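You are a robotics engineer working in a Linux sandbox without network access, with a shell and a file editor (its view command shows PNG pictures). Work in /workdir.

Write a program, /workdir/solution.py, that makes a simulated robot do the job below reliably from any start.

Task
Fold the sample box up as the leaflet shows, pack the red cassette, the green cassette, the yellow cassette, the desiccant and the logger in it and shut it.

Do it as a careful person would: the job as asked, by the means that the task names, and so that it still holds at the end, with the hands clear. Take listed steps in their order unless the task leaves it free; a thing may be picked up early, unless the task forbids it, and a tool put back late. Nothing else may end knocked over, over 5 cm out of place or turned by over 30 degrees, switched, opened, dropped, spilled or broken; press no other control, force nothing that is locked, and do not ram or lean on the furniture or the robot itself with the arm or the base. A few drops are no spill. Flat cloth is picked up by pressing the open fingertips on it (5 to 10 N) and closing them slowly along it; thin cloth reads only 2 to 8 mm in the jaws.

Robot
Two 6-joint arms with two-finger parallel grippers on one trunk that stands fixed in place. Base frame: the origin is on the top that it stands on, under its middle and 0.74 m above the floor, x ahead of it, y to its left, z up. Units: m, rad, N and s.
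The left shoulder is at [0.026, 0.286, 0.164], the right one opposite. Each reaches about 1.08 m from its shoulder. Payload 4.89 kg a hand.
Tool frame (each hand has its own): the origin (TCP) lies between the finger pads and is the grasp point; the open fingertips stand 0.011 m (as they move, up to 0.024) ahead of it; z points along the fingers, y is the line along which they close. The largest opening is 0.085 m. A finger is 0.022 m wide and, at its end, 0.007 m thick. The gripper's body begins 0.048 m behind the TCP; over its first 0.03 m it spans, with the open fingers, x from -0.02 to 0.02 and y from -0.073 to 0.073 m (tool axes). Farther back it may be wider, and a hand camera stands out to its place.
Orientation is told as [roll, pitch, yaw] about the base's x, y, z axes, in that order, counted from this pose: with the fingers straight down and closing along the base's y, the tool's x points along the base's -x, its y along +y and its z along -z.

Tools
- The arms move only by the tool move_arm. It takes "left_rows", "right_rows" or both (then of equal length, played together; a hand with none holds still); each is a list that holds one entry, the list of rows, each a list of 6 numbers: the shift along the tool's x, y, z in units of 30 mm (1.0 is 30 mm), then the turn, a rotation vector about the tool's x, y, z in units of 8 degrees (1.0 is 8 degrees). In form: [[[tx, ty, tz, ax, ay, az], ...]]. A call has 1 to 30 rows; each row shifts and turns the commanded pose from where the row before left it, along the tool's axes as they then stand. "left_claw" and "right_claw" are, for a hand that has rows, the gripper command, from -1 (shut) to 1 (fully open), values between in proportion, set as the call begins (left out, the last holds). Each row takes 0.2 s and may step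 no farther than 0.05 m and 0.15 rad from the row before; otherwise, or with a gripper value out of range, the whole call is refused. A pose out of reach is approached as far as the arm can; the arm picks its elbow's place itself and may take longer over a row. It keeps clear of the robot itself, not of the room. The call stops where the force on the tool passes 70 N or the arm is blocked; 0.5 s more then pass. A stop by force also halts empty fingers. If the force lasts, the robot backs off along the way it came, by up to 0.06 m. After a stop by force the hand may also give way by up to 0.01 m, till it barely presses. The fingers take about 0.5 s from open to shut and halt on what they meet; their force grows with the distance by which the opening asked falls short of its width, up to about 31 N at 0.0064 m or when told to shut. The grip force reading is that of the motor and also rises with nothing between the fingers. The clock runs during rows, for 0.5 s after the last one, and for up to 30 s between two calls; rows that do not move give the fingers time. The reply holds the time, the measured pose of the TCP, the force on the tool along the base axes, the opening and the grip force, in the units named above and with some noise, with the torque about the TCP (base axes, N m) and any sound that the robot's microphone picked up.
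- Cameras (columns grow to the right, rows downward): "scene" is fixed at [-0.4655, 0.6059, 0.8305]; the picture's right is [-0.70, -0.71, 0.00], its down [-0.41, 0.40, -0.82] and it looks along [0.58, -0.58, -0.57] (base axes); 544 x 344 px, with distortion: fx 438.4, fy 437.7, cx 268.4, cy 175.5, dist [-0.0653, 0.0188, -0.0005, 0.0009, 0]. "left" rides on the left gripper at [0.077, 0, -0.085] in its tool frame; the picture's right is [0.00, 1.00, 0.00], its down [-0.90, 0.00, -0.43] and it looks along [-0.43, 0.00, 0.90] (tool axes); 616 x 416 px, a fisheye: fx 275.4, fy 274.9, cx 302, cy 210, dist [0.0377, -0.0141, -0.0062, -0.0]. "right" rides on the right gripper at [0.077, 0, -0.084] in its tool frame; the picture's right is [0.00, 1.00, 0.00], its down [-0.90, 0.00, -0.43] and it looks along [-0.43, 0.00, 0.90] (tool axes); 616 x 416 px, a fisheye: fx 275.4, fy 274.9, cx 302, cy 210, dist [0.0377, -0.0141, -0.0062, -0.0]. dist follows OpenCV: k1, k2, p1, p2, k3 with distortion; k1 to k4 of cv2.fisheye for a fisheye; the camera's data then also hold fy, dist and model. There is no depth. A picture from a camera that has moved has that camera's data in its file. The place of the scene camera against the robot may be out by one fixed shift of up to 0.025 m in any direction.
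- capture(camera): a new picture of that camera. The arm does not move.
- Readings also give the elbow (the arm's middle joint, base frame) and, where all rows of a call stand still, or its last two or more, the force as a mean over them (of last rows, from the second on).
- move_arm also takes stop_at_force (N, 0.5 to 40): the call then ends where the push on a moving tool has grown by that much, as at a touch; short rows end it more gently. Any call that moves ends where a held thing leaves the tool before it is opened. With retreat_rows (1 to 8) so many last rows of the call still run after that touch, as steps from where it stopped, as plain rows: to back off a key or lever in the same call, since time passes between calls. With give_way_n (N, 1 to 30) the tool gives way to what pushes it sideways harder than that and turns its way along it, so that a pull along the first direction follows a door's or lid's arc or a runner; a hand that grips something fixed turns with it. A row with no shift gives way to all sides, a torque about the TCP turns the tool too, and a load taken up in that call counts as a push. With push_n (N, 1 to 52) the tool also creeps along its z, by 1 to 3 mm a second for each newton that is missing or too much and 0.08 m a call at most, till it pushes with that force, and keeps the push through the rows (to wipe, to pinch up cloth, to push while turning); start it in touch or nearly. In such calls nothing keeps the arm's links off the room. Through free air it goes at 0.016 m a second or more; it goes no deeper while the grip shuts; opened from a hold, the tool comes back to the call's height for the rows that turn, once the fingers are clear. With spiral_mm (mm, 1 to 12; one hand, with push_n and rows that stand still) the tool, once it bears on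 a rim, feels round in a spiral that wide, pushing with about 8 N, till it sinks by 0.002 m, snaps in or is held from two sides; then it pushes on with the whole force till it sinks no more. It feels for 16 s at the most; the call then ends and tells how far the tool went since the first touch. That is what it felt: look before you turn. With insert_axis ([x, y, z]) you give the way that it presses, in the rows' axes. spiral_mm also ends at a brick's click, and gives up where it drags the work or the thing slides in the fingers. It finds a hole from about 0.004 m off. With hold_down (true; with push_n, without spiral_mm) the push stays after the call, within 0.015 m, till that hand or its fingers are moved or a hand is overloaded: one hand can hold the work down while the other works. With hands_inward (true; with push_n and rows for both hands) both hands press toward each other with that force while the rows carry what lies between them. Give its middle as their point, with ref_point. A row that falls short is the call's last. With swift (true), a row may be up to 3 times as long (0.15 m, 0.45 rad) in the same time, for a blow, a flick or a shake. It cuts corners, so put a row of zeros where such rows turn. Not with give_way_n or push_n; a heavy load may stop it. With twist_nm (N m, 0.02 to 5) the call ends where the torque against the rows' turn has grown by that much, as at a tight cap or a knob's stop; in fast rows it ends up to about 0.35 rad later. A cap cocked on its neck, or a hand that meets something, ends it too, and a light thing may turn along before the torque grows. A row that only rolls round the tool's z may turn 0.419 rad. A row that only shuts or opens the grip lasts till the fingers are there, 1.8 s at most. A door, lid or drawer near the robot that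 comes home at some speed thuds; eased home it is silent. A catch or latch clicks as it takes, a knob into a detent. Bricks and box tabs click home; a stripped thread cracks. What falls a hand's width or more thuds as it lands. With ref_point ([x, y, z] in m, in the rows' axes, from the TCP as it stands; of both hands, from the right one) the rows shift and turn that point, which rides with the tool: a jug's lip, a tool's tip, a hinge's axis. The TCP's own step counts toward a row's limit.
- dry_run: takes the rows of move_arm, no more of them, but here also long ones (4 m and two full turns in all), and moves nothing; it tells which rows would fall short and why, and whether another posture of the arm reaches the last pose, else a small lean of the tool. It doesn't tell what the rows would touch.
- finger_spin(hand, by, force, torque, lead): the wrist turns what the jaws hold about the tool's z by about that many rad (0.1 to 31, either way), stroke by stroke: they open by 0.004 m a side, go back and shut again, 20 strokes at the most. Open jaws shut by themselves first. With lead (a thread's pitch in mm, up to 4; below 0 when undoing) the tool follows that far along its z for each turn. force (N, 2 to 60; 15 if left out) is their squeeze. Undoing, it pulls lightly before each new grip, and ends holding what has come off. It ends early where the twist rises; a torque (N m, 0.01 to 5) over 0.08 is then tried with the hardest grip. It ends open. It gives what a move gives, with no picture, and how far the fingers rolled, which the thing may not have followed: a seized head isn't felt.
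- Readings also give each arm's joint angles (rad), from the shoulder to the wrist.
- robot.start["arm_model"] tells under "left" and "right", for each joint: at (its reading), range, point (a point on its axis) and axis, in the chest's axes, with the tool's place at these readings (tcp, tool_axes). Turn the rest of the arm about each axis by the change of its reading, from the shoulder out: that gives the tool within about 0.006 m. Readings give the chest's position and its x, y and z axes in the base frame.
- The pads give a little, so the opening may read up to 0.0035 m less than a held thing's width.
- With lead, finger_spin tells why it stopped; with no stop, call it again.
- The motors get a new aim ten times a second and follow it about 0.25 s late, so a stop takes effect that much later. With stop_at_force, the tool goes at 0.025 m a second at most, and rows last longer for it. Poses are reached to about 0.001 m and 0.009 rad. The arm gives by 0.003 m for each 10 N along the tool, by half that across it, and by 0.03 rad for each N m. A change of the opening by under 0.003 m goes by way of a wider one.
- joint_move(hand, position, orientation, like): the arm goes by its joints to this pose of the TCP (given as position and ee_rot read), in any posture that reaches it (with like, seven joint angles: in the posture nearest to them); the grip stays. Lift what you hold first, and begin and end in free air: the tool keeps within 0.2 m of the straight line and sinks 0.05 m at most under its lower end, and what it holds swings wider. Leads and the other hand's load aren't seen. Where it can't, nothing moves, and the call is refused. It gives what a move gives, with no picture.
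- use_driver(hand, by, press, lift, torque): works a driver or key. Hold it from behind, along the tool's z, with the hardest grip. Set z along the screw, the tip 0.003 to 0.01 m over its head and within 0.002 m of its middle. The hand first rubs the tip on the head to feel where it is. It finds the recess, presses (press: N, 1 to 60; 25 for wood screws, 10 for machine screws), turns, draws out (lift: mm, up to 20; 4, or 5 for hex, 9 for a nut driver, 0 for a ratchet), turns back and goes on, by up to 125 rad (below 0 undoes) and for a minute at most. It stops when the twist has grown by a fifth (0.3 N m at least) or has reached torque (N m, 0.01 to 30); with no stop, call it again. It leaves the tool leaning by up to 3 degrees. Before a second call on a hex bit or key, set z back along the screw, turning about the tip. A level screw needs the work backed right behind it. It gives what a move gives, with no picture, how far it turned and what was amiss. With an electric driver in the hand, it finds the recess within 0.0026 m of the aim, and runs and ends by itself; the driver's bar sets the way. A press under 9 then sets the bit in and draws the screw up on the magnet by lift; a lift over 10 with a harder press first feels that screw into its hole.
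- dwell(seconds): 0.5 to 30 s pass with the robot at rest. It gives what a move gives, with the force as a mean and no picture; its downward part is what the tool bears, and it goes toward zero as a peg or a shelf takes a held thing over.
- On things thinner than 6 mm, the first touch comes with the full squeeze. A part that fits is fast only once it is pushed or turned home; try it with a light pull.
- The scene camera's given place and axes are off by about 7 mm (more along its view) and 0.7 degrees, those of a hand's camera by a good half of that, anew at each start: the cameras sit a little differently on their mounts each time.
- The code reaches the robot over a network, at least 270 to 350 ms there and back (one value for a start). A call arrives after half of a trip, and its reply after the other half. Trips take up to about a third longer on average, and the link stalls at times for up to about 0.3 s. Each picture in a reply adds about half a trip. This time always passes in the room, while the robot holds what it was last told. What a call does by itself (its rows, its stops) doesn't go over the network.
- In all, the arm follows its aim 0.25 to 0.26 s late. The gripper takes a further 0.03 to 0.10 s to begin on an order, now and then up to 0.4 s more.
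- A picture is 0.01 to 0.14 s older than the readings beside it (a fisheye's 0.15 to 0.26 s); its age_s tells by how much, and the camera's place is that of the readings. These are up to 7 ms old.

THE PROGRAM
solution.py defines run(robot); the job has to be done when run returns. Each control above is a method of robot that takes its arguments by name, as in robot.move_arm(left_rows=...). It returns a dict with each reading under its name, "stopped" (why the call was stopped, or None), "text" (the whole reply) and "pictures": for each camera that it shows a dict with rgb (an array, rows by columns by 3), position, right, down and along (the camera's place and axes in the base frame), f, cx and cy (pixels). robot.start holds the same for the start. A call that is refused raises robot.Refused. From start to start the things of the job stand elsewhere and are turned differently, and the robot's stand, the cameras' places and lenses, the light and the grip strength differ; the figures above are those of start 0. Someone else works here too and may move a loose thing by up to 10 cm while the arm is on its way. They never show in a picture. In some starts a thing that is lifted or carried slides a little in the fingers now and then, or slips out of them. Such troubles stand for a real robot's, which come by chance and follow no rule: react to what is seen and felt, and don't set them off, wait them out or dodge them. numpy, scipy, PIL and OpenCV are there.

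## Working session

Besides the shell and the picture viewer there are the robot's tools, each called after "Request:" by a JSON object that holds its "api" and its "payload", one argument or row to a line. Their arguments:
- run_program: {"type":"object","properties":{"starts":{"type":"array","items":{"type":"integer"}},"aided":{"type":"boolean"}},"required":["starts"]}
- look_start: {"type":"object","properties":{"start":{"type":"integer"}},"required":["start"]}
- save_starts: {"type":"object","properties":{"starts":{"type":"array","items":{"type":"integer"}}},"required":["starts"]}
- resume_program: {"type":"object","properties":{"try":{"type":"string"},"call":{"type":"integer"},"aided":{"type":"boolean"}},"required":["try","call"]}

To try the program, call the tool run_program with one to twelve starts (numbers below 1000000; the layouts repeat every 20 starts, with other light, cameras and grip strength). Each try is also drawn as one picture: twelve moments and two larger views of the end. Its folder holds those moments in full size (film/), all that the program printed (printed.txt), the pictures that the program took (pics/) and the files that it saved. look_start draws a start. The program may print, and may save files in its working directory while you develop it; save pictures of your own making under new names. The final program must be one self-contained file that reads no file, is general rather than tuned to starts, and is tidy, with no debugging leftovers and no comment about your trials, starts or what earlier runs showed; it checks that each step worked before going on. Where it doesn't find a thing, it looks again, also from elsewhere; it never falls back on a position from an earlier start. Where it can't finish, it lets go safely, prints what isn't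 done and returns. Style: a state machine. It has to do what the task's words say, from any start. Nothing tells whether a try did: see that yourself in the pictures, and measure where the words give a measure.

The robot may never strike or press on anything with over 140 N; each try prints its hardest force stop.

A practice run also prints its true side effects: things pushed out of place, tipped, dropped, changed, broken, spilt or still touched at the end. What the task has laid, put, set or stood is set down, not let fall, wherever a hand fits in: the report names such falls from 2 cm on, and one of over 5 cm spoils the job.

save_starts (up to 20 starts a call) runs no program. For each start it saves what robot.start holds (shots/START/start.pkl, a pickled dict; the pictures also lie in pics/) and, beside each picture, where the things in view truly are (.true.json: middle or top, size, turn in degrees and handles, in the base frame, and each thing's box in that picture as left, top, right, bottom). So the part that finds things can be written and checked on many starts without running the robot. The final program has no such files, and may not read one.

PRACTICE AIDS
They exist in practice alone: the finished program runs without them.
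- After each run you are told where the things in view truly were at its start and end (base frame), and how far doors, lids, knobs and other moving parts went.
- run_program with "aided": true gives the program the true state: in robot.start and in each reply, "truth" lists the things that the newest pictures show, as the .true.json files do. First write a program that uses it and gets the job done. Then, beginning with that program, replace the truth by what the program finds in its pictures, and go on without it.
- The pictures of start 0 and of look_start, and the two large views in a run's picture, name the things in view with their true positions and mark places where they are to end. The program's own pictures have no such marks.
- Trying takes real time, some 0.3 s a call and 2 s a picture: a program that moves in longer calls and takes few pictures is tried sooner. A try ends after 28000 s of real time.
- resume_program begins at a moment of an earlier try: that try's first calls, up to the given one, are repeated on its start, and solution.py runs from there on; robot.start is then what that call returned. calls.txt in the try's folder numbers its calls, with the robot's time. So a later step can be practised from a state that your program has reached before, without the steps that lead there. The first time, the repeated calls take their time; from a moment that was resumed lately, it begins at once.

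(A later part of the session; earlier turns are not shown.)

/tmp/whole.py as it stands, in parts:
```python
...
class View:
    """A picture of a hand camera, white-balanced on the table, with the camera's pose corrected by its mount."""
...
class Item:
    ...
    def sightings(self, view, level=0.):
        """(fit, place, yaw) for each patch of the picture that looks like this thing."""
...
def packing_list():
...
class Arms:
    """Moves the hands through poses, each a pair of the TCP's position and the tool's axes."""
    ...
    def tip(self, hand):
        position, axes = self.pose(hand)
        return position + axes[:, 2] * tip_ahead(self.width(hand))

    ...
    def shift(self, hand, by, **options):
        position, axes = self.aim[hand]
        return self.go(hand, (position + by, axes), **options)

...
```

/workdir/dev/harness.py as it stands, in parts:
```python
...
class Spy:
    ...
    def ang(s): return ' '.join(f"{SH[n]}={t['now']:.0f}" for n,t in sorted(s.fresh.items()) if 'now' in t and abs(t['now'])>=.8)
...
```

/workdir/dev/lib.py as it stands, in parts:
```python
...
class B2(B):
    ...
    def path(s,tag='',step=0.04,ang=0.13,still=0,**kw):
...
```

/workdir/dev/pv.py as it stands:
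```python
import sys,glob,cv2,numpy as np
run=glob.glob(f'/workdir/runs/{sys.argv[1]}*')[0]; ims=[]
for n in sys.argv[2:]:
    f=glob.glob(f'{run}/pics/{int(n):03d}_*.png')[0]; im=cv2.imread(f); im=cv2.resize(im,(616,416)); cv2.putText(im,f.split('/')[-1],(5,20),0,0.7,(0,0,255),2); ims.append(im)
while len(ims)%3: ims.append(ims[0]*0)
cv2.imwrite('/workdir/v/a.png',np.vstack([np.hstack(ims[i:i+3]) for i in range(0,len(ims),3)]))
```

```bash
cd /workdir; cat src/d_items.py src/e_arms.py
```

```text
# ---------------------------------------------------------------- the things on the table

def disc(radius, height):
    return np.array([[*polar(radius, angle), height] for angle in range(0, 360, 15)])


def block(length, width, height):
    return np.array([[x * length / 2, y * width / 2, z] for x in (-1, 1) for y in (-1, 1) for z in (0, height)])


def coloured(middle, spread, vivid):
    """A function that marks the pixels of a view that have this hue."""
    def marks(view):
        hue, saturation, _ = cv2.split(cv2.cvtColor(cv2.GaussianBlur(view.rgb, (0, 0), 0.6), cv2.COLOR_RGB2HSV))
        return (np.abs((hue - middle + 180) % 360 - 180) < spread) & (saturation > vivid) & (view.light > 0.13)
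    return marks


def pale(view):
    """Marks broad colourless patches that are brighter than what lies around them."""
    around = cv2.medianBlur(np.clip(view.light * 100, 0, 255).astype(np.uint8), 91) / 100
    return ndimage.binary_opening(view.table & (view.light > 1.22 * around), np.ones((9, 9)))


class Item:
    """A thing to pack: its size, its place in the box and its looks, each a colour and the shape of that part.

    The first look is that of the thing standing upright; the others count once it has fallen over.
    """

    def __init__(self, name, looks, width, height, slot, oblong=False):
        self.name, self.looks, self.width, self.height = name, looks, width, height
        self.slot, self.oblong = slot, oblong
        self.place, self.yaw, self.packed, self.fallen = None, 0., False, False
        self.tried = []      # the grasps that have failed where it now stands

    @staticmethod
    def patches(mask):
        """The pixels of each patch of the mask, with its holes filled."""
        outlines, nesting = cv2.findContours(mask.astype(np.uint8), cv2.RETR_CCOMP, cv2.CHAIN_APPROX_SIMPLE)
        for k, outline in enumerate(outlines):
            if nesting[0, k, 3] < 0 and 50 < cv2.contourArea(cv2.convexHull(outline)) < 30000:
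                yield np.argwhere(cv2.fillConvexPoly(np.zeros(mask.shape, np.uint8), cv2.convexHull(outline), 1))[:, ::-1]

    @staticmethod
    def overlap(view, blob, shape, place, yaw):
        """Shift the shape till its picture is centred on the blob; returns how well they cover each other, and where."""
        middle = shape[:, 2].mean()
        target = view.on_level(blob.mean(0), middle)
        corner = blob.min(0) - 20
        seen = np.zeros(np.ptp(blob, axis=0)[::-1] + 41, bool)
        seen[tuple((blob - corner).T[::-1])] = True
        for _ in range(2):
            hull = cv2.convexHull(view.project(shape @ yawed(yaw).T + [*place, 0]).astype(np.float32))[:, 0]
            moments = cv2.moments(hull)
            centre = np.array([moments['m10'], moments['m01']]) / max(moments['m00'], 1e-6)
            place = place + (target - view.on_level(centre, middle))[:2]
        drawn = cv2.fillConvexPoly(np.zeros(seen.shape, np.uint8), np.round((hull - corner) * 16).astype(np.int32), 1, shift=4) > 0
        common = np.count_nonzero(drawn & seen)
        return common / (len(blob) + max(moments['m00'], common) - common), place, yaw

    def sightings(self, view, level=0.):
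        """(fit, place, yaw) for each patch of the picture that looks like this thing."""
        found = []
        for colour, shape in self.looks if self.fallen else self.looks[:1]:
            shape = shape + level * UP
            for blob in self.patches(colour(view)):
                place = view.on_level(blob.mean(0), shape[:, 2].mean())[:2]
                if not (0 < place[0] < 0.8 and -0.45 < place[1] < 0.56):
                    continue
                fit = self.overlap(view, blob, shape, place, 0.)
                if self.oblong and fit[0] > 0.3:
                    for steps in (np.arange(0, 180, 10), np.arange(-6, 7, 1.5)):
                        fit = max((self.overlap(view, blob, shape, fit[1], fit[2] + np.radians(s)) for s in steps), key=lambda f: f[0])
                if fit[0] > (0.55 if self.fallen else 0.7):
                    found.append(fit)
        return found

    def find(self, views, level=0., near=None, agreeing=1, slope=0.):
        """Set place and yaw to what the views agree on; tells whether the thing was seen.

        Sight lines that are flatter than slope do not count: along them anything looks like a disc.
        """
        found = [fit for view in views for fit in self.sightings(view, level)
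                 if (near is None or np.linalg.norm(fit[1] - near) < 0.03)
                 and view.position[2] > slope * np.linalg.norm(fit[1] - view.position[:2])]
        if not found:
            return False
        weights, places = np.array([fit[0] for fit in found]) ** 6, np.array([fit[1] for fit in found])
        together = np.linalg.norm(places[:, None] - places, axis=2) < 0.012
        weights = weights * together[np.argmax(together @ weights)]
        if np.count_nonzero(weights) < agreeing:
            return False
        self.place, self.yaw = weights @ places / weights.sum(), found[np.argmax(weights)][2]
        return True


LOGGER = block(0.056, 0.034, 0.02)


def packing_list():
    def cassette(name, colour, slot):
        return Item(f'{name} cassette', [(colour, disc(0.0175, 0.027)), (colour, disc(0.0205, 0.03))], 0.041, 0.032, slot)

    blue = coloured(220, 14, 0.3)
    return [
        cassette('red', coloured(358, 16, 0.25), (-0.045, -0.033)),
        cassette('green', coloured(140, 30, 0.2), (0., -0.052)),
        cassette('yellow', coloured(53, 10, 0.25), (0.045, -0.033)),
        Item('desiccant', [(coloured(26, 13, 0.3), disc(0.012, 0.03)), (pale, disc(0.0145, 0.03))], 0.03, 0.03, (-0.04, 0.03)),
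        Item('logger', [(blue, LOGGER), (blue, block(0.056, 0.02, 0.034))], 0.034, 0.02, (0.025, 0.027), oblong=True),
    ]


def contrast(view):
    """How sharply each pixel stands out from its neighbours."""
    shade = np.log(cv2.GaussianBlur(view.rgb, (0, 0), 0.7) + 10)
    return np.abs(shade - cv2.GaussianBlur(shade, (0, 0), 2.5)).max(-1)


def unhidden(views):
    """The pixels that the hand's own dark fingers cover in none of these views."""
    own = np.max([view.light for view in views], axis=0) < 0.35
    return cv2.dilate(own.astype(np.uint8), np.ones((25, 25), np.uint8)) == 0


def find_wall(views):
    """x of the table's far edge, which is the longest line across it."""
    grid = np.moveaxis(np.mgrid[0.45:0.9:0.002, -0.1:0.45:0.005, 0:1:2][..., 0], 0, -1)
    clear = unhidden(views)
    total, count = 0, 0
    for view in views:
        pixels = view.project(grid)
        seen = view.sample(clear, pixels)
        total, count = total + seen * np.minimum(view.sample(contrast(view), pixels, True), 0.1), count + seen
    line = np.median(total / np.maximum(count, 1), axis=1)
    return grid[np.argmax(ndimage.uniform_filter1d(line, 5)), 0, 0]


class Clutter:
    """The heights of what stands on the table: where in space all views agree on an edge."""

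    CELL, CORNER = 0.005, np.array([0.2, -0.35])

    def __init__(self, views, wall, items):
        self.wall = wall
        grid = np.moveaxis(np.mgrid[self.CORNER[0]:wall:self.CELL, self.CORNER[1]:0.55:self.CELL, 0:0.28:self.CELL], 0, -1)
        clear = unhidden(views).astype(np.float32)
        seen, agreed = np.zeros((2, *grid.shape[:3]), np.uint8)
        for view in views:
            away = cv2.distanceTransform((contrast(view) < 0.045).astype(np.uint8), cv2.DIST_L2, 3)
            for k, points in enumerate(grid):
                pixels = view.project(points)
                visible = view.sample(clear, pixels) > 0
                seen[k] += visible
                agreed[k] += visible & (view.sample(away, pixels) <= 0.002 * view.picture['f'] / np.linalg.norm(points - view.position, axis=-1))
        solid = (seen >= 3) & (agreed >= seen - seen // 7)
        groups = ndimage.label(ndimage.binary_dilation(solid))[0]
        solid &= np.isin(groups, groups[..., :20][solid[..., :20]])
        self.places = grid[:, :, 0, :2].copy()
        self.heights = (solid * (grid[..., 2] + self.CELL)).max(-1)
        self.known = seen[..., 4] >= 3
        for item in items:
            own = np.linalg.norm(self.places - item.place, axis=-1) < item.width / 2 + (0.025 if item.oblong else 0.012)
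            self.heights[own & (self.heights < 0.07)] = 0

    def obstacles(self, others, lowest=0.02):
        """Upright posts as rows of x, y, radius, height: the clutter's cells and the other items."""
        standing = self.heights > lowest
        cells = np.column_stack([self.places[standing], np.zeros(standing.sum()), self.heights[standing]])
        things = [[*item.place, 0.033 if item.oblong else item.width / 2, item.height] for item in others]
        return np.vstack([cells, np.reshape(things, (-1, 4))])

    def crowding(self, points, others):
        """How badly these points of the hand intrude on the wall and on what stands around."""
        posts = self.obstacles(others)
        posts = posts[np.linalg.norm(posts[:, :2] - points[:, :2].mean(0), axis=1) < 0.16]
        across = np.linalg.norm(points[:, None, :2] - posts[:, :2], axis=2) - posts[:, 2]
        gap = np.maximum(across, points[:, None, 2] - posts[:, 3]).min(axis=1, initial=1.)
        return np.mean(np.maximum(0.015 - gap, 0) ** 2) + 30 * np.mean(np.maximum(points[:, 0] - self.wall + 0.008, 0) ** 2)


def hand_outline(opening):
    """Points on the outside of the hand, in the tool's axes from the TCP."""
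    half, knuckle = opening / 2, 0.051 + 0.26 * opening
    sections = [(tip_ahead(opening), 0.011, half + 0.007), (0., 0.011, half + 0.008), (-0.018, 0.014, half + 0.018),
                (-0.028, 0.018, half + 0.029), (-0.05, 0.018, knuckle), (-0.075, 0.02, knuckle)]
    points = [[i * x, j * y, z] for z, x, y in sections for i in (-1, 0, 1) for j in (-1, -0.6, 0.6, 1)]
    points += [[*polar(0.048, angle), z] for angle in range(0, 360, 30) for z in (-0.085, -0.14)]
    return np.array(points + [[x, y, -0.08] for x in (0.06, 0.08, 0.1) for y in (-0.02, 0, 0.02)])


# ---------------------------------------------------------------- the arms

class Trouble(Exception):
    """A step did not go as planned; the state machine clears the hands and tries again."""


class Slipped(Trouble):
    """A carried thing has left the fingers."""


class Arms:
    """Moves the hands through poses, each a pair of the TCP's position and the tool's axes."""

    WRIST_BACK, BASE_ROOM = 0.25, 0.272

    def __init__(self, robot):
        self.robot = robot
        self.reply = robot.start
        self.bases = {hand: np.array(robot.start['arm_model'][hand]['point'][0][:2]) for hand in HANDS}
        self.opening = {hand: robot.start[f'{hand}_opening'] for hand in HANDS}
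        self.mounts = {hand: np.zeros(6) for hand in HANDS}
        self.aim = {hand: self.pose(hand) for hand in HANDS}
        self.clicks = 0

    def pose(self, hand):
        return np.array(self.reply[f'{hand}_position']), tool_axes(self.reply[f'{hand}_ee_rot'])

    def tip(self, hand):
        position, axes = self.pose(hand)
        return position + axes[:, 2] * tip_ahead(self.width(hand))

    def force(self, hand):
        return np.array(self.reply.get(f'{hand}_mean force', self.reply[f'{hand}_force']))

    def width(self, hand):
        return self.reply[f'{hand}_opening']

    def view(self, hand):
        return View(hand, self.robot.capture(camera=hand)['pictures'][hand], self.mounts[hand])

    def wait(self, seconds):
        self.reply = self.robot.dwell(seconds=seconds)

    @staticmethod
    def azimuth(hand, axes):
        """The camera's bearing, counted the way that this hand's wrist can turn."""
        middle = SIDES[hand] * np.radians(135)
        return middle + wrap(np.arctan2(axes[1, 0], axes[0, 0]) - middle)

    def between(self, hand, start, end):
        """A function from 0..1 to the poses on the way, and the angle turned on it."""
        a, b = self.azimuth(hand, start[1]), self.azimuth(hand, end[1])
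        lean = yawed(-a) @ start[1]
        change = Rotation.from_matrix(lean.T @ yawed(-b) @ end[1]).as_rotvec()

        def at(t):
            return start[0] + (end[0] - start[0]) * t, yawed(a + (b - a) * t) @ lean @ turn(change * t)
        return at, abs(b - a) + np.linalg.norm(change)

    @staticmethod
    def rows(start, poses):
        rows = []
        for (p0, R0), (p1, R1) in zip([start] + poses, poses):
            row = np.r_[R0.T @ (p1 - p0) / 0.03, Rotation.from_matrix(R0.T @ R1).as_rotvec() / np.radians(8)]
            rows.append(row.round(7).tolist())
        return rows

    def steps(self, paths, step, angle=0.14):
        """Cut the hands' paths, of equally many poses, into equally many small steps."""
        dense = {hand: [] for hand in paths}
        last = {hand: self.aim[hand] for hand in paths}
        for poses in zip(*paths.values()):
            legs = {hand: self.between(hand, last[hand], pose) for hand, pose in zip(paths, poses)}
            count = max(max(np.linalg.norm(pose[0] - last[hand][0]) / step, legs[hand][1] / angle) for hand, pose in zip(paths, poses))
            count = max(1, int(np.ceil(count - 1e-6)))
            for hand, pose in zip(paths, poses):
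                dense[hand] += [legs[hand][0](k / count) for k in range(1, count + 1)]
                last[hand] = pose
        return dense

    def move(self, paths, step=0.04, still=0, openings=None, touch=None, carrying=False):
        """Run the hands along paths.  With touch (N) the move ends at such a push, and True is returned."""
        options = {} if touch is None else {'stop_at_force': touch}
        for hand, opening in (openings or {}).items():
            self.opening[hand] = opening
            options[f'{hand}_claw'] = float(np.clip(opening / 0.0425 - 1, -1, 1))
        dense = {hand: poses + poses[-1:] * still for hand, poses in self.steps(paths, step).items()}
        while any(dense.values()):
            now = {hand: poses[:30] for hand, poses in dense.items()}
            rows = {f'{hand}_rows': [self.rows(self.aim[hand], poses)] for hand, poses in now.items()}
            self.reply = self.robot.move_arm(**rows, **options)
            text, stopped = self.reply['text'], self.reply['stopped']
            self.clicks += sum(line.count('click') for line in text.splitlines() if 'heard' in line)
            if not stopped and 'out of reach' not in text:
                self.aim.update({hand: poses[-1] for hand, poses in now.items()})
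                dense = {hand: poses[30:] for hand, poses in dense.items()}
                continue
            self.aim.update({hand: self.pose(hand) for hand in paths})
            if not stopped:
                raise Trouble('a pose is out of reach')
            if 'left the tool' in stopped:
                if carrying:
                    raise Slipped(stopped)
                row = int(re.search(r'row (\d+)', text).group(1))
                dense = self.steps({hand: poses[row - 1:] for hand, poses in dense.items()}, step)
                continue
            if touch is not None and 'as was asked' in stopped:
                return True
            raise Trouble(stopped)
        return False

    def mend_aim(self, hand):
        """Rows are relative, so the pose that they count from can stray; after a free move, the hand shows by how much."""
        (position, axes), (aimed, aimed_axes) = self.pose(hand), self.aim[hand]
        if np.linalg.norm(self.force(hand)) < 2.2:
            share = np.clip(np.linalg.norm(position - aimed) / 0.004, 0.35, 0.9)
            astray = Rotation.from_matrix(aimed_axes.T @ axes).as_rotvec()
            self.aim[hand] = aimed + share * (position - aimed), aimed_axes @ turn(0.25 * astray)

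    def go(self, hand, *poses, opening=None, **options):
        return self.move({hand: list(poses)}, openings=None if opening is None else {hand: opening}, **options)

    def shift(self, hand, by, **options):
        position, axes = self.aim[hand]
        return self.go(hand, (position + by, axes), **options)

    def grip(self, hand, opening, still=4):
        self.go(hand, self.aim[hand], opening=opening, still=still)

    def route(self, hand, goal, height):
        """Up to height, across and round the arm's own base, and down to goal."""
        def raised(pose):
            return np.r_[pose[0][:2], max(pose[0][2], height)], pose[1]

        def from_base(pose):
            return (pose[0] - self.WRIST_BACK * pose[1][:, 2])[:2] - self.bases[hand]

        start = raised(self.aim[hand])
        room = min(self.BASE_ROOM, np.linalg.norm(from_base(start)), np.linalg.norm(from_base(goal)))
        leg = self.between(hand, start, raised(goal))[0]
        poses = []
        for t in np.linspace(0, 1, 5):
            position, axes = leg(t)
            out = from_base((position, axes))
            lack = max(0., (room + 0.006 * (0 < t < 1)) / np.linalg.norm(out) - 1)
            poses.append((position + np.r_[out * lack, 0], axes))
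        return poses + [goal]

    def travel(self, goals, height=0.15, **options):
        self.move({hand: self.route(hand, goal, height) for hand, goal in goals.items()}, step=0.048, **options)

    def wrist_outline(self, hand, position, axes):
        """The foremost and lowest points of the wrist's joints, which stand out sideways from the arm's plane."""
        wrist = position - 0.242 * axes[:, 2]
        out = wrist[:2] - self.bases[hand]
        sideways = yawed(np.arctan2(out[1], out[0]) + np.arcsin(min(0.134 / np.linalg.norm(out), 1)))[:, 1]
        onward = np.cross(axes[:, 2], sideways)
        onward /= np.linalg.norm(onward)
        joints = [wrist + 0.025 * onward, wrist - 0.1 * onward + 0.152 * sideways]
        return np.array([joint + 0.055 * np.array(way) for joint in joints for way in ((1, 0, 0), (0, 0, -1))])

    def can_reach(self, hand, *poses):
        dense = self.steps({hand: list(poses)}, step=0.3, angle=1.2)[hand]
        return 'short' not in self.robot.dry_run(**{f'{hand}_rows': [self.rows(self.aim[hand], dense)]})['text']
```

```bash
cd /workdir; python dev/pv.py 088_start119 528 534 536 540 542 544 546 548 550 554 555 560; cp v/a.png v/b.png; sed -n 196,260p runs/088_start113/calls.txt | tr '\n' ';'; ls runs/088_start113/pics | grep png | tr '\n' ' '
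```

```text
196 461.3 s move_arm;197 461.7 s capture;198 465.9 s move_arm;199 469.7 s move_arm;200 472.1 s move_arm;201 474.1 s move_arm;202 476.9 s move_arm;203 478.9 s move_arm;204 480.7 s move_arm;205 484.7 s move_arm;206 485.9 s move_arm;207 489.5 s move_arm;208 493.1 s move_arm;209 496.2 s move_arm;210 499.3 s move_arm;211 501.3 s move_arm;212 501.6 s capture;213 502.0 s capture;214 506.3 s move_arm;215 509.6 s move_arm;216 512.1 s move_arm;217 512.4 s capture;218 516.2 s move_arm;219 520.3 s move_arm;220 526.5 s move_arm;221 528.9 s move_arm;222 530.2 s move_arm;223 533.4 s move_arm;224 536.8 s move_arm;225 538.8 s move_arm;226 539.2 s capture;227 539.8 s capture;228 543.7 s move_arm;229 545.1 s move_arm;230 548.0 s move_arm;231 548.4 s capture;232 552.2 s move_arm;233 554.5 s move_arm;234 560.4 s move_arm;235 562.2 s move_arm;236 563.9 s move_arm;237 565.5 s move_arm;238 567.2 s move_arm;239 569.4 s move_arm;240 570.8 s move_arm;241 572.3 s move_arm;242 573.6 s move_arm;243 575.0 s move_arm;244 577.3 s move_arm;245 579.3 s move_arm;246 581.1 s move_arm;247 582.8 s move_arm;248 585.3 s move_arm;249 587.0 s move_arm;250 588.3 s move_arm;251 591.2 s move_arm;252 592.6 s move_arm;253 595.2 s move_arm;254 596.3 s move_arm;255 597.5 s move_arm;256 600.5 s move_arm;257 603.7 s move_arm;258 605.6 s move_arm;259 605.9 s capture;260 606.4 s capture;000_left.png 000_right.png 000_scene.png 004_right.png 007_right.png 009_right.png 013_left.png 016_left.png 018_left.png 021_left.png 023_left.png 026_left.png 028_left.png 031_left.png 033_left.png 036_left.png 039_left.png 044_left.png 065_left.png 066_right.png 074_left.png 079_left.png 080_right.png 087_left.png 092_left.png 093_right.png 098_left.png 118_left.png 119_right.png 130_left.png 131_right.png 137_right.png 157_left.png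 158_right.png 168_left.png 169_right.png 174_right.png 189_left.png 190_right.png 200_left.png 201_right.png 211_left.png 212_right.png 216_left.png 231_left.png 232_right.png 236_left.png 253_left.png 254_right.png 258_left.png 268_left.png 269_right.png 273_left.png 303_left.png 304_right.png 314_left.png 315_right.png 319_left.png 329_left.png 336_left.png 337_right.png 347_left.png 348_right.png 352_left.png 368_left.png 369_right.png 375_right.png 396_left.png 397_right.png 407_left.png 408_right.png 412_right.png 426_left.png 427_right.png 432_left.png 438_left.png 446_left.png 453_left.png 461_left.png 467_left.png 476_left.png 482_left.png 490_left.png 496_left.png 503_left.png 505_left.png 509_left.png 510_right.png 514_right.png 539_left.png 565_left.png 566_right.png 
```

View /workdir/v/b.png

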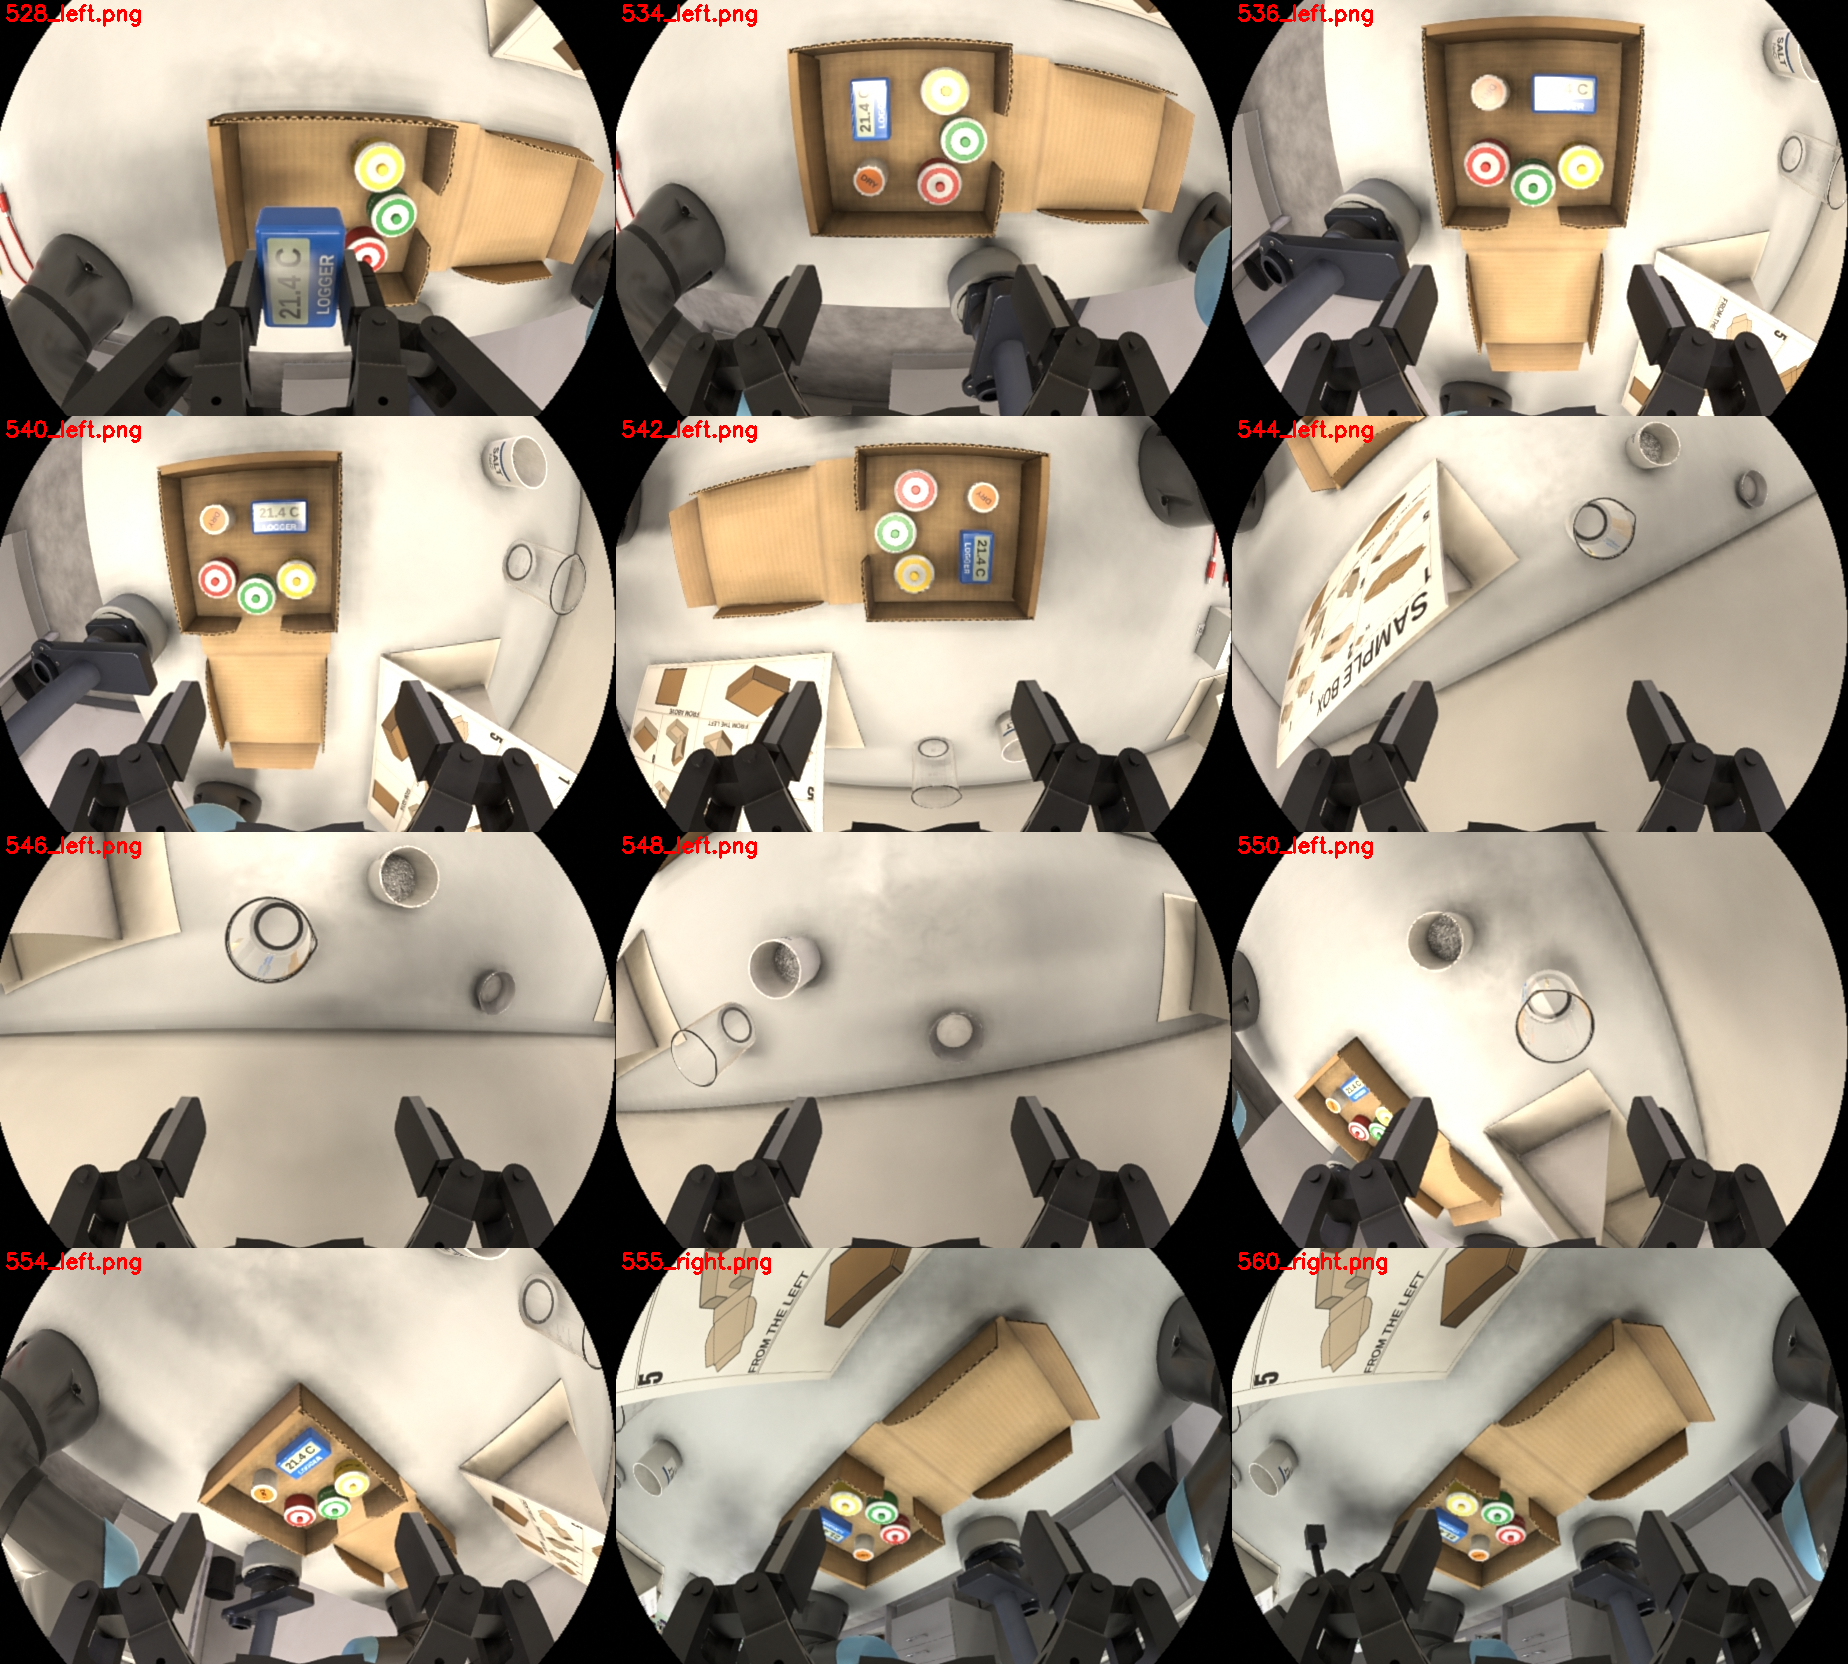

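```bash
cd /workdir; ls dev; cat dev/harness.py; sed -n 1,140p src/c_vision.py
```

```text
__pycache__
core.py
craft.py
ed.py
g2.py
g3.py
gapes.py
harness.py
layouts.py
lib.py
mock.py
o1.py
o2.py
o3.py
o4.py
o5.py
o6.py
o7.py
o8.py
packed.py
pv.py
show.py
st64.pkl
st64r.pkl
st81.pkl
steps.py
vt.py
"""dev wrapper: logs estimates against truth, saves views"""
import glob,pickle,sys,time,traceback,os
src=''.join(open(f).read() for f in sorted(glob.glob('/workdir/src/*.py')))
open('whole.py','w').write(src)
exec(compile(src,os.path.abspath('whole.py'),'exec'))
TN={'left lid wing':'left wing','right lid wing':'right wing','lid flap':'flap'}
SH={'left side':'LS','right side':'RS','left front ear':'LFE','right front ear':'RFE','left back ear':'LBE','right back ear':'RBE','front wall':'FW','wall top':'WT','inner wall':'IW','back wall':'BW','lid':'LID','flap':'FL','left wing':'LW','right wing':'RW'}
class Spy:
    def __init__(s,r):
        s.r=r; s.start=r.start; s.Refused=r.Refused; s.n=0; s.T={}; s.fresh={}; s.note(r.start); s.caps=[]; s.job=None; s.state=''
    def note(s,r):
        s.fresh={TN.get(n:=t['name'].replace('sample box ',''),n):t for t in r.get('truth') or []} or s.fresh
        for n,t in s.fresh.items():
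            o=s.T.get(n)
            if o and 'now' not in t and 'centre' in t and not n.endswith('inside') and s.n:
                d=np.linalg.norm(np.subtract(t['centre'],o['centre']))
                if d>(0.012 if n!='sample box' else 0.03) or abs(t.get('tilt',0)-o.get('tilt',0))>20: log(f'  #{s.n} MOVED',n,o['centre'],t['centre'],'tilt',t.get('tilt'),'yaw',o.get('yaw'),t.get('yaw'),f='moved.txt')
        s.T.update(s.fresh)
    def ang(s): return ' '.join(f"{SH[n]}={t['now']:.0f}" for n,t in sorted(s.fresh.items()) if 'now' in t and abs(t['now'])>=.8)
    def __getattr__(s,name):
        def f(**k):
            t0=time.time(); r=getattr(s.r,name)(**k); s.n+=1; t1=time.time(); s.note(r); log(s.n,name,f'{t1-t0:.1f} {time.time()-t1:.1f}',r.get('t'),f='times.txt')
            if name=='capture':
                p={a:b for a,b in r['pictures'][k['camera']].items()}
                os.makedirs('caps',exist_ok=True); dump(f'caps/{s.n}.pkl',dict(mounts=s.job.arms.mounts,n=s.n,state=s.state,hand=k['camera'],pic=p,truth=r.get('truth'),T=dict(s.T),box=dict(s.job.box) if s.job.box else None,locked=s.job.locked))
            elif name=='dry_run':
                if 'short' in r['text']: log(f'  #{s.n} dry',r['text'][:160].replace('\n',' '),f='moves.txt')
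            else:
                ex=' '.join(l for l in r['text'].split('\n') if not l.startswith(('t:','left_','right_','chest','left joints allow','right joints allow','head pan','stops so far')))
                ex=ex.replace('the force on the tool changed by as much as was asked','TOUCH').split('; the commanded')[0]
                st=[x.name for x in traceback.extract_stack() if x.filename.endswith('whole.py')]
                st=[x for x in st if x not in('run','move','go','travel','shift','step_by','grip')]
                for h in HANDS:
                    if h+'_rows' in k or (name=='dwell' and h=='left'):
                        R=tool_axes(r[h+'_ee_rot']); p=np.array(r[h+'_position'])+R[:,2]*tip_ahead(r[h+'_opening']); F=np.array(r[h+'_force'])
                        b=s.T.get('sample box'); bs=''
                        if b: Q=yawed(-np.radians(b['yaw']+180)); p=Q@(p-[*b['centre'][:2],0]); F=Q@F; bs=f"B({b['centre'][0]*1000:.0f},{b['centre'][1]*1000:.0f},{b['yaw']%360-180:.0f}{',t%d'%b['tilt'] if b['tilt'] else ''})"
                        log(f'#{s.n}','.'.join(st[-2:]),h[0],*(f'{v*1000:.1f}' for v in p),'F',*F.round(0).astype(int),f"o{r[h+'_opening']*1000:.1f}",ex[:170],'|',bs,s.ang(),f='moves.txt')
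                if ex and 'TOUCH' not in ex: log(f'  #{s.n}','.'.join(st[-2:]),ex[:200])
            return r
        return f
def dump(f,o):
    with open(f,'wb') as h: pickle.dump(o,h)
def log(*a,f='log.txt'):
    with open(f,'a') as o: print(*a,file=o)
def compare(spy,job,tag):
    b=job.box; t=spy.T.get('sample box')
    if not t: log(f'  #{spy.n}',tag,f"est({b['x']*1000:.0f},{b['y']*1000:.0f},{np.degrees(b['yaw']):.0f})",*[f'{SH[n]}={b[n]:.0f}' for n in HINGES if abs(b[n])>1 and not(job.locked and b[n]==90)]); return
    e=[(b['x']-t['centre'][0])*1000,(b['y']-t['centre'][1])*1000,np.degrees(wrap(b['yaw']-np.radians(t['yaw']+180)))]
    off=[f"{SH[n]}={b[n]:.0f}/{spy.fresh[n]['now']:.0f}" for n in HINGES if n in spy.fresh and abs(b[n]-spy.fresh[n]['now'])>6]
    log(f'  #{spy.n}',tag,f"({t['centre'][0]*1000:.0f},{t['centre'][1]*1000:.0f},{t['yaw']%360-180:.0f}) err",*(f'{v:.1f}' for v in e),f'gape={job.gape():.1f}' if job.box['lid']>10 else '','BIG' if max(abs(e[0]),abs(e[1]))>2 or abs(e[2])>1.3 else '',*off)
STATES=[n for n,f in vars(Job).items() if callable(f) and f.__code__.co_argcount==1 and n not in('run','let_go','rest_right','still_to_fold','rolled','squared','check_folds','pinch_front','press_held_wall','start_lid','raise_back_wall','lower_lid','tuck_flap','gape','lid_end','bend_flap','reach_for_flap')]
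class Halt(BaseException): pass
def dev(robot,resume=None,stop=None,hack=None):
    spy=Spy(robot); job=spy.job=Job(spy)
    def wrapf(n,before=None,after=None):
        f=getattr(job,n)
        def g(*a,**k):
            if before: before(n,a)
            try: r=f(*a,**k)
            except Trouble as t:
                if n in STATES: log('!! TROUBLE',n,f'#{spy.n}',t)
                raise
            if after: after(n,a,r)
            return r
        setattr(job,n,g)
    def enter(n,a):
        if n==stop: raise Halt
        spy.state=n; log(f'== {n} #{spy.n} t={job.arms.reply["t"]:.0f}',spy.ang()); log('==',n,f='moves.txt')
        d={k:v for k,v in vars(job).items() if k!='arms' and not callable(v)}
        d=dict(d,items=[{k:v for k,v in vars(i).items() if k!='looks'} for i in job.items],clutter=job.clutter and vars(job.clutter))
        pickle.dump((n,spy.n,d,{k:v for k,v in vars(job.arms).items() if k not in('robot','reply') and not callable(v)}),open(f'st_{spy.n}.pkl','wb'))
    for n in STATES: wrapf(n,enter)
    for n in ('read_box','glance','lower_lid'): wrapf(n,None,lambda n,a,r:compare(spy,job,n+(' FAIL' if r is False else '')))
    def ilog(n,a,r):
        it=a[0]; t=spy.T.get(it.name)
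        log(f'  #{spy.n}',n,it.name,it.place.round(3),r or '',('err',((it.place-t['centre'][:2])*1000).round(1).tolist(),'z',t['centre'][2],'tilt',t['tilt']) if t else '')
    for n in ('pick','carry','set_down','seek'): wrapf(n,None,ilog)
    om=job.arms.mend_aim
    def mend(h):
        a=job.arms; e=(a.pose(h)[0]-a.aim[h][0])*1000; an=Rotation.from_matrix(a.pose(h)[1].T@a.aim[h][1]).magnitude(); o=a.aim[h]; om(h)
        log(spy.n,h[0],*e.round(1),f'{an:.3f}',f'F{np.linalg.norm(a.force(h)):.1f}','MENDED' if a.aim[h] is not o else '',f='aim.txt')
    job.arms.mend_aim=mend
    if hack: hack(job)
    if resume:
        n,k,d,ar=pickle.load(open(resume,'rb')); spy.n=k
        for i,v in zip(job.items,d.pop('items')): vars(i).update(v)
        c=d.pop('clutter'); job.clutter=Clutter.__new__(Clutter); vars(job.clutter).update(c); vars(job).update(d); vars(job.arms).update(ar)
        job.survey=lambda:n
    try: job.run()
    except Halt: pass
    except Exception: log(traceback.format_exc()[-900:]); raise
    finally:
        log('END',f'#{spy.n}',spy.ang(),'cpu',round(time.process_time()))
# ---------------------------------------------------------------- vision

POSE_SPREADS = {'x': 0.02, 'y': 0.02, 'yaw': 0.2}


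class View:
    """A picture of a hand camera, white-balanced on the table, with the camera's pose corrected by its mount."""

    def __init__(self, hand, picture, mount):
        self.hand, self.picture = hand, picture
        self.set_mount(mount)
        rgb = picture['rgb'].astype(np.float32)
        soft = cv2.GaussianBlur(rgb, (0, 0), 0.8) + 4
        red, blue = np.log(soft[..., 0] / soft[..., 1]), np.log(soft[..., 2] / soft[..., 1])
        grey = soft[..., 1] > 0.4 * np.percentile(soft[..., 1], 90)
        cast = np.zeros(2)
        for width in (0.2, 0.12, 0.06):
            near = grey & (np.hypot(red - cast[0], blue - cast[1]) < width)
            if near.sum() > 100:
                cast = np.array([np.median(red[near]), np.median(blue[near])])
        self.gain = np.exp([-cast[0], 0, -cast[1]]).astype(np.float32)
        red, blue = red - cast[0], blue - cast[1]
        warm = red - blue
        self.light = soft[..., 1] / np.median(soft[..., 1][near if near.any() else grey])
        self.warmth = rgb[..., 0] * self.gain[0] - rgb[..., 2] * self.gain[2]
        self.card = (warm > 0.27) & (warm < 1.25) & (red > 0.05) & (red < 0.55) & (blue < -0.1) & (self.light > 0.1)
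        self.table = (np.abs(warm) < 0.2) & (np.abs(red) < 0.15) & (self.light > 0.33)

    @property
    def rgb(self):
        return self.picture['rgb'] * self.gain

    def set_mount(self, mount):
        """mount: shift (m) and turn (rad) of the camera, in its own axes."""
        axes = np.column_stack([self.picture[k] for k in ('right', 'down', 'along')])
        self.position = np.asarray(self.picture['position']) + axes @ mount[:3]
        self.axes = axes @ turn(mount[3:])

    def bend(self, angle):
        k, a2 = self.picture['dist'], angle * angle
        return angle * (1 + a2 * (k[0] + a2 * (k[1] + a2 * (k[2] + a2 * k[3]))))

    def project(self, points):
        p = self.picture
        q = (np.asarray(points) - self.position) @ self.axes
        r = np.hypot(q[..., 0], q[..., 1]) + 1e-12
        angle = np.arctan2(r, q[..., 2])
        scale = (self.bend(np.minimum(angle, 1.3)) + np.maximum(angle - 1.3, 0)) / r
        return np.stack([q[..., 0] * scale * p['f'] + p['cx'], q[..., 1] * scale * p['fy'] + p['cy']], -1)

    def on_level(self, pixel, height):
        """The point at this height that a pixel shows."""
        p = self.picture
        u = np.array([(pixel[0] - p['cx']) / p['f'], (pixel[1] - p['cy']) / p['fy']])
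        bent = angle = np.linalg.norm(u) + 1e-9
        for _ in range(5):
            angle += bent - self.bend(angle)
        ray = self.axes @ np.r_[u / bent * np.sin(angle), np.cos(angle)]
        return self.position + ray * (self.position[2] - height) / max(-ray[2], 0.05)

    @staticmethod
    def sample(image, pixels, smooth=False):
        maps = np.asarray(pixels, np.float32)
        return cv2.remap(np.asarray(image, np.float32), maps[..., 0], maps[..., 1], cv2.INTER_LINEAR if smooth else cv2.INTER_NEAREST)

    def silhouette(self, pixels):
        """The mask that the projected rim points cover."""
        mask = np.zeros(self.card.shape, np.uint8)
        fixed = np.round(pixels * 16).astype(np.int32)
        first = 0
        for points, _ in RIMS.values():
            under, upper = fixed[:, first:first + len(points)]
            first += len(points)
            for face in (under, upper, (under + upper) // 2):
                cv2.fillPoly(mask, [face], 1, shift=4)
        return mask

    def mismatch(self, box):
        """How many pixels contradict the box: table where it would be, card where it would not."""
        mask = self.silhouette(self.project(rim_points(box)[0])) > 0
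        return np.count_nonzero(mask & self.table) + np.count_nonzero(~mask & self.card)

    def edges(self, box, reach):
        """Match the box's silhouette with card-to-table edges within reach (px) along its normals.

        Returns the faces and indices of the matched rim points, their normals, the edges' places along
        those normals, and how many silhouette points were neither hidden nor out of the picture.
        """
        points, along = rim_points(box)
        pixels = self.project(points)
        mask = self.silhouette(pixels)
        tangent = self.project(points[0] + 0.001 * along) - pixels[0]
        length = np.linalg.norm(tangent, axis=1)
        normal = tangent[:, ::-1] * [1, -1] / (length[:, None] + 1e-9)
        found = []
        for n in (normal, -normal):
            face = np.argmax((pixels * n).sum(-1), axis=0)
            start = pixels[face, np.arange(len(n))]
            cover = self.sample(mask, start[:, None] + n[:, None] * np.array([-3, -1.5, 2, 3.5, 5])[:, None])
            index = np.flatnonzero((cover[:, :2].min(1) > 0) & (cover[:, 2:].max(1) == 0) & (length > 0.1))
            found.append((face[index], index, n[index], start[index]))
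        face, index, normal, start = (np.concatenate(part) for part in zip(*found))
        if len(index) == 0:
            return face, index, normal, np.zeros(0), 0
        steps = np.arange(-reach - 3, reach + 3.1, 0.5)
        line = start[:, None] + normal[:, None] * steps[:, None]
        card, table = self.sample(self.card, line) > 0, self.sample(self.table, line) > 0
        warmth = self.sample(self.warmth, line, smooth=True)
        inner, outer = warmth[:, 1:-11], warmth[:, 11:-1]
        drop = np.where(card[:, 1:-11] & table[:, 11:-1] & table[:, 12:], warmth[:, 4:-8] - warmth[:, 8:-4], 0)
        peak = (drop > 6) & (drop >= ndimage.maximum_filter1d(drop, 9, axis=1))
        at = np.argmin(np.where(peak, np.abs(steps[6:-6]), 1e9), axis=1)
        row = np.arange(len(at))
        high, low = inner[row, at], outer[row, at]
        share = (warmth[row[:, None], at[:, None] + np.arange(2, 11)] - low[:, None]) / np.maximum(high - low, 1)[:, None]
        offset = steps[at + 2] - 0.25 + 0.5 * np.clip(share, 0, 1).sum(1)
        ok = peak[row, at]
        middle = len(steps) // 2
        plain = (card | table)[:, [middle - 6, middle + 6]].all(1)
        place = (start * normal).sum(1) + offset
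        return face[ok], index[ok], normal[ok], place[ok], np.count_nonzero(plain | ok)


def fit_box(views, box, spreads, mounts=None, reaches=(14, 9, 6, 4, 3)):
    """Fit the entries of box that spreads names, each held to its first value by its spread.

    With mounts (a dict by hand) the cameras' mounts are fitted too, in place.
    Returns the box, the share of its visible silhouette that was matched and the entries' standard errors.
    """
    names = list(spreads)
    hands = sorted({view.hand for view in views}) if mounts else []
    scale = np.array([spreads[name] for name in names] + ([0.004] * 3 + [0.007] * 3) * len(hands))
    first = np.array([box[name] for name in names] + [0.] * 6 * len(hands))
    x = (np.concatenate([first[:len(names)]] + [mounts[hand] for hand in hands]) - first) / scale

    def unpack(x):
        values = first + x * scale
        for k, hand in enumerate(hands):
            mounts[hand] = values[len(names) + 6 * k:][:6]
        for view in views if hands else []:
```

```bash
cd /workdir; python - <<'E'
import cv2,glob,numpy as np
ims=[]
for r,ns in (('088_start113',(236,253,254)),):
    for n in ns:
        f=glob.glob(f'runs/{r}/pics/{n:03d}_*.png')[0]; im=cv2.imread(f); cv2.putText(im,r[-3:]+' '+f.split('/')[-1],(5,20),0,0.7,(0,0,255),2); ims.append(im)
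cv2.imwrite('v/b.png',np.hstack(ims))
E
ls runs/088_start115/pics | grep png | tr '\n' ' '; echo; ls runs/088_start112/pics | grep png | tr '\n' ' '; cat dev/packed.py
```

```text
000_left.png 000_right.png 000_scene.png 004_right.png 007_right.png 009_right.png 013_left.png 016_left.png 018_left.png 021_left.png 023_left.png 026_left.png 028_left.png 031_left.png 033_left.png 036_left.png 039_left.png 044_left.png 062_left.png 084_left.png 085_right.png 095_left.png 100_left.png 101_right.png 110_left.png 115_left.png 116_right.png 121_left.png 138_left.png 139_right.png 150_left.png 151_right.png 157_right.png 175_left.png 176_right.png 186_left.png 188_right.png 192_right.png 207_left.png 208_right.png 218_left.png 219_right.png 229_left.png 230_right.png 239_left.png 240_right.png 245_left.png 259_left.png 260_right.png 265_left.png 281_left.png 282_right.png 289_left.png 290_right.png 294_left.png 316_left.png 317_right.png 321_left.png 369_left.png 371_right.png 380_left.png 381_right.png 385_left.png 395_left.png 402_left.png 403_right.png 413_left.png 414_right.png 418_left.png 433_left.png 434_right.png 439_right.png 456_left.png 457_right.png 467_left.png 468_right.png 472_right.png 486_left.png 487_right.png 492_left.png 498_left.png 506_left.png 513_left.png 521_left.png 527_left.png 535_left.png 542_left.png 550_left.png 556_left.png 562_left.png 565_left.png 569_left.png 570_right.png 574_right.png 599_left.png 624_left.png 625_right.png 
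000_left.png 000_right.png 000_scene.png 004_right.png 007_right.png 009_right.png 013_left.png 016_left.png 018_left.png 021_left.png 023_left.png 026_left.png 028_left.png 031_left.png 033_left.png 036_left.png 039_left.png 047_left.png 048_right.png 058_left.png 063_left.png 064_right.png 070_left.png 090_left.png 091_right.png 102_left.png 103_right.png 109_right.png 128_left.png 129_right.png 139_left.png 140_right.png 145_right.png 160_left.png 161_right.png 171_left.png 172_right.png 182_left.png 183_right.png 193_left.png 194_right.png 199_left.png 214_left.png 215_right.png 219_left.png 236_left.png 237_right.png 241_left.png 274_left.png 275_right.png 285_left.png 286_right.png 290_left.png 300_left.png 308_left.png 309_right.png 318_left.png 319_right.png 324_left.png 340_left.png 341_right.png 346_right.png 364_left.png 365_right.png 374_left.png 375_right.png 379_right.png 393_left.png 394_right.png 399_left.png 406_left.png 414_left.png 420_left.png 429_left.png 435_left.png 443_left.png 450_left.png 458_left.png 464_left.png 471_left.png 473_left.png 477_left.png 478_right.png 482_right.png 507_left.png 533_left.png 534_right.png import sys,glob,cv2,numpy as np
ims=[]
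for run in sorted(glob.glob(f'/workdir/runs/{sys.argv[1]}*')):
    fs=sorted(f for f in glob.glob(run+'/pics/*.png'))
    back=int(sys.argv[2]) if len(sys.argv)>2 else 7
    row=[]
    for f in (fs[-back],fs[-2]):
        im=cv2.imread(f); im=im[10:310,150:470] if f==fs[-back] else im[90:390,150:470]; im=np.ascontiguousarray(im)
        cv2.putText(im,run.split('_')[-1]+' '+f.split('/')[-1][:-4],(5,20),0,0.55,(0,0,255),2); row.append(im)
    ims.append(np.hstack(row))
while len(ims)%3: ims.append(ims[0]*0)
cv2.imwrite('/workdir/v/a.png',np.vstack([np.hstack(ims[i:i+3]) for i in range(0,len(ims),3)]))
```

View /workdir/v/b.png

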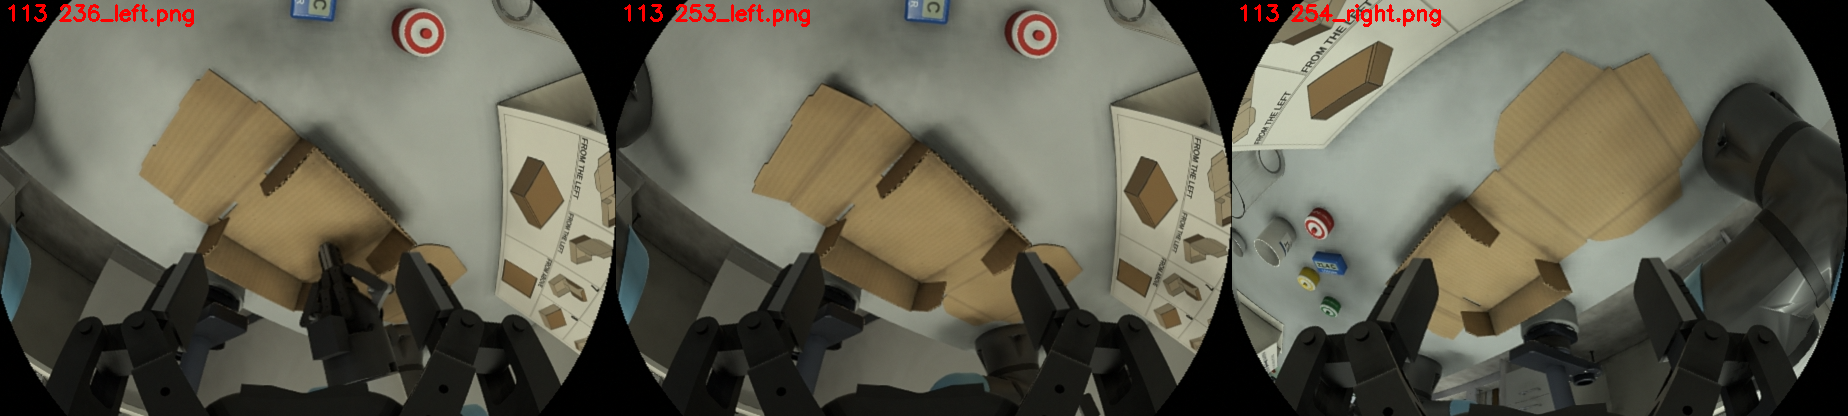

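```bash
cd /workdir; cat > solution.py <<'E'
import sys; sys.path.insert(0,'/workdir/dev')
def run(robot):
    import harness as H, numpy as np
    spy=H.Spy(robot); a=H.Arms(spy)
    print(robot.start['text'][:900]); print(spy.ang(), spy.T.get('sample box'))
    def show(tag):
        r=a.reply; print(tag,(a.tip('left')*1000).round(1),np.round(r['left_force']),np.round(r['right_force']),np.round(r['left_joint angles'],2),np.round(r['left_wrist_torque'],2),spy.ang())
    show('start')
    for d in [(0,-0.0033,0)]*4+[(0,-0.0017,0.0042)]*6:
        try: a.shift('left',np.array(d),still=2)
        except H.Trouble as t: print(t)
        show(d)
E
python - <<'E'
import sys,json,glob,cv2,numpy as np
sys.path.insert(0,'/workdir/dev')
import os; os.chdir('/tmp')
import harness as H
def load(f):
    j=json.load(open(f[:-4]+'.json')); j['rgb']=cv2.imread(f)[...,::-1].copy(); return H.View('left',j,np.zeros(6))
print(json.load(open('/workdir/runs/088_start119/pics/534_left.json')).keys())
for n in (534,536,540,542):
    v=load(f'/workdir/runs/088_start119/pics/{n}_left.png')
    for it in H.packing_list():
        print(n,it.name,[(round(f[0],2),f[1].round(3).tolist()) for f in it.sightings(v,H.CARD)])
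E
```

```text
dict_keys(['position', 'right', 'down', 'along', 'f', 'cx', 'cy', 'fy', 'dist', 'model', 'age_s'])
534 red cassette [(np.float64(0.98), [0.135, 0.068])]
534 green cassette [(np.float64(1.0), [0.178, 0.047])]
534 yellow cassette []
534 desiccant [(np.float64(0.99), [0.14, 0.133])]
534 logger [(np.float64(1.0), [0.205, 0.132])]
536 red cassette [(np.float64(0.96), [0.132, 0.066])]
536 green cassette [(np.float64(1.0), [0.175, 0.046])]
536 yellow cassette []
536 desiccant []
536 logger [(np.float64(1.0), [0.202, 0.131])]
540 red cassette [(np.float64(0.99), [0.131, 0.067])]
540 green cassette [(np.float64(1.0), [0.174, 0.046])]
540 yellow cassette []
540 desiccant [(np.float64(0.78), [0.136, 0.132])]
540 logger [(np.float64(1.0), [0.201, 0.131])]
542 red cassette [(np.float64(0.92), [0.179, 0.53]), (np.float64(0.99), [0.133, 0.065])]
542 green cassette [(np.float64(0.95), [0.176, 0.044])]
542 yellow cassette [(np.float64(0.93), [0.22, 0.062])]
542 desiccant [(np.float64(0.93), [0.138, 0.13])]
542 logger [(np.float64(0.95), [0.202, 0.129])]
```

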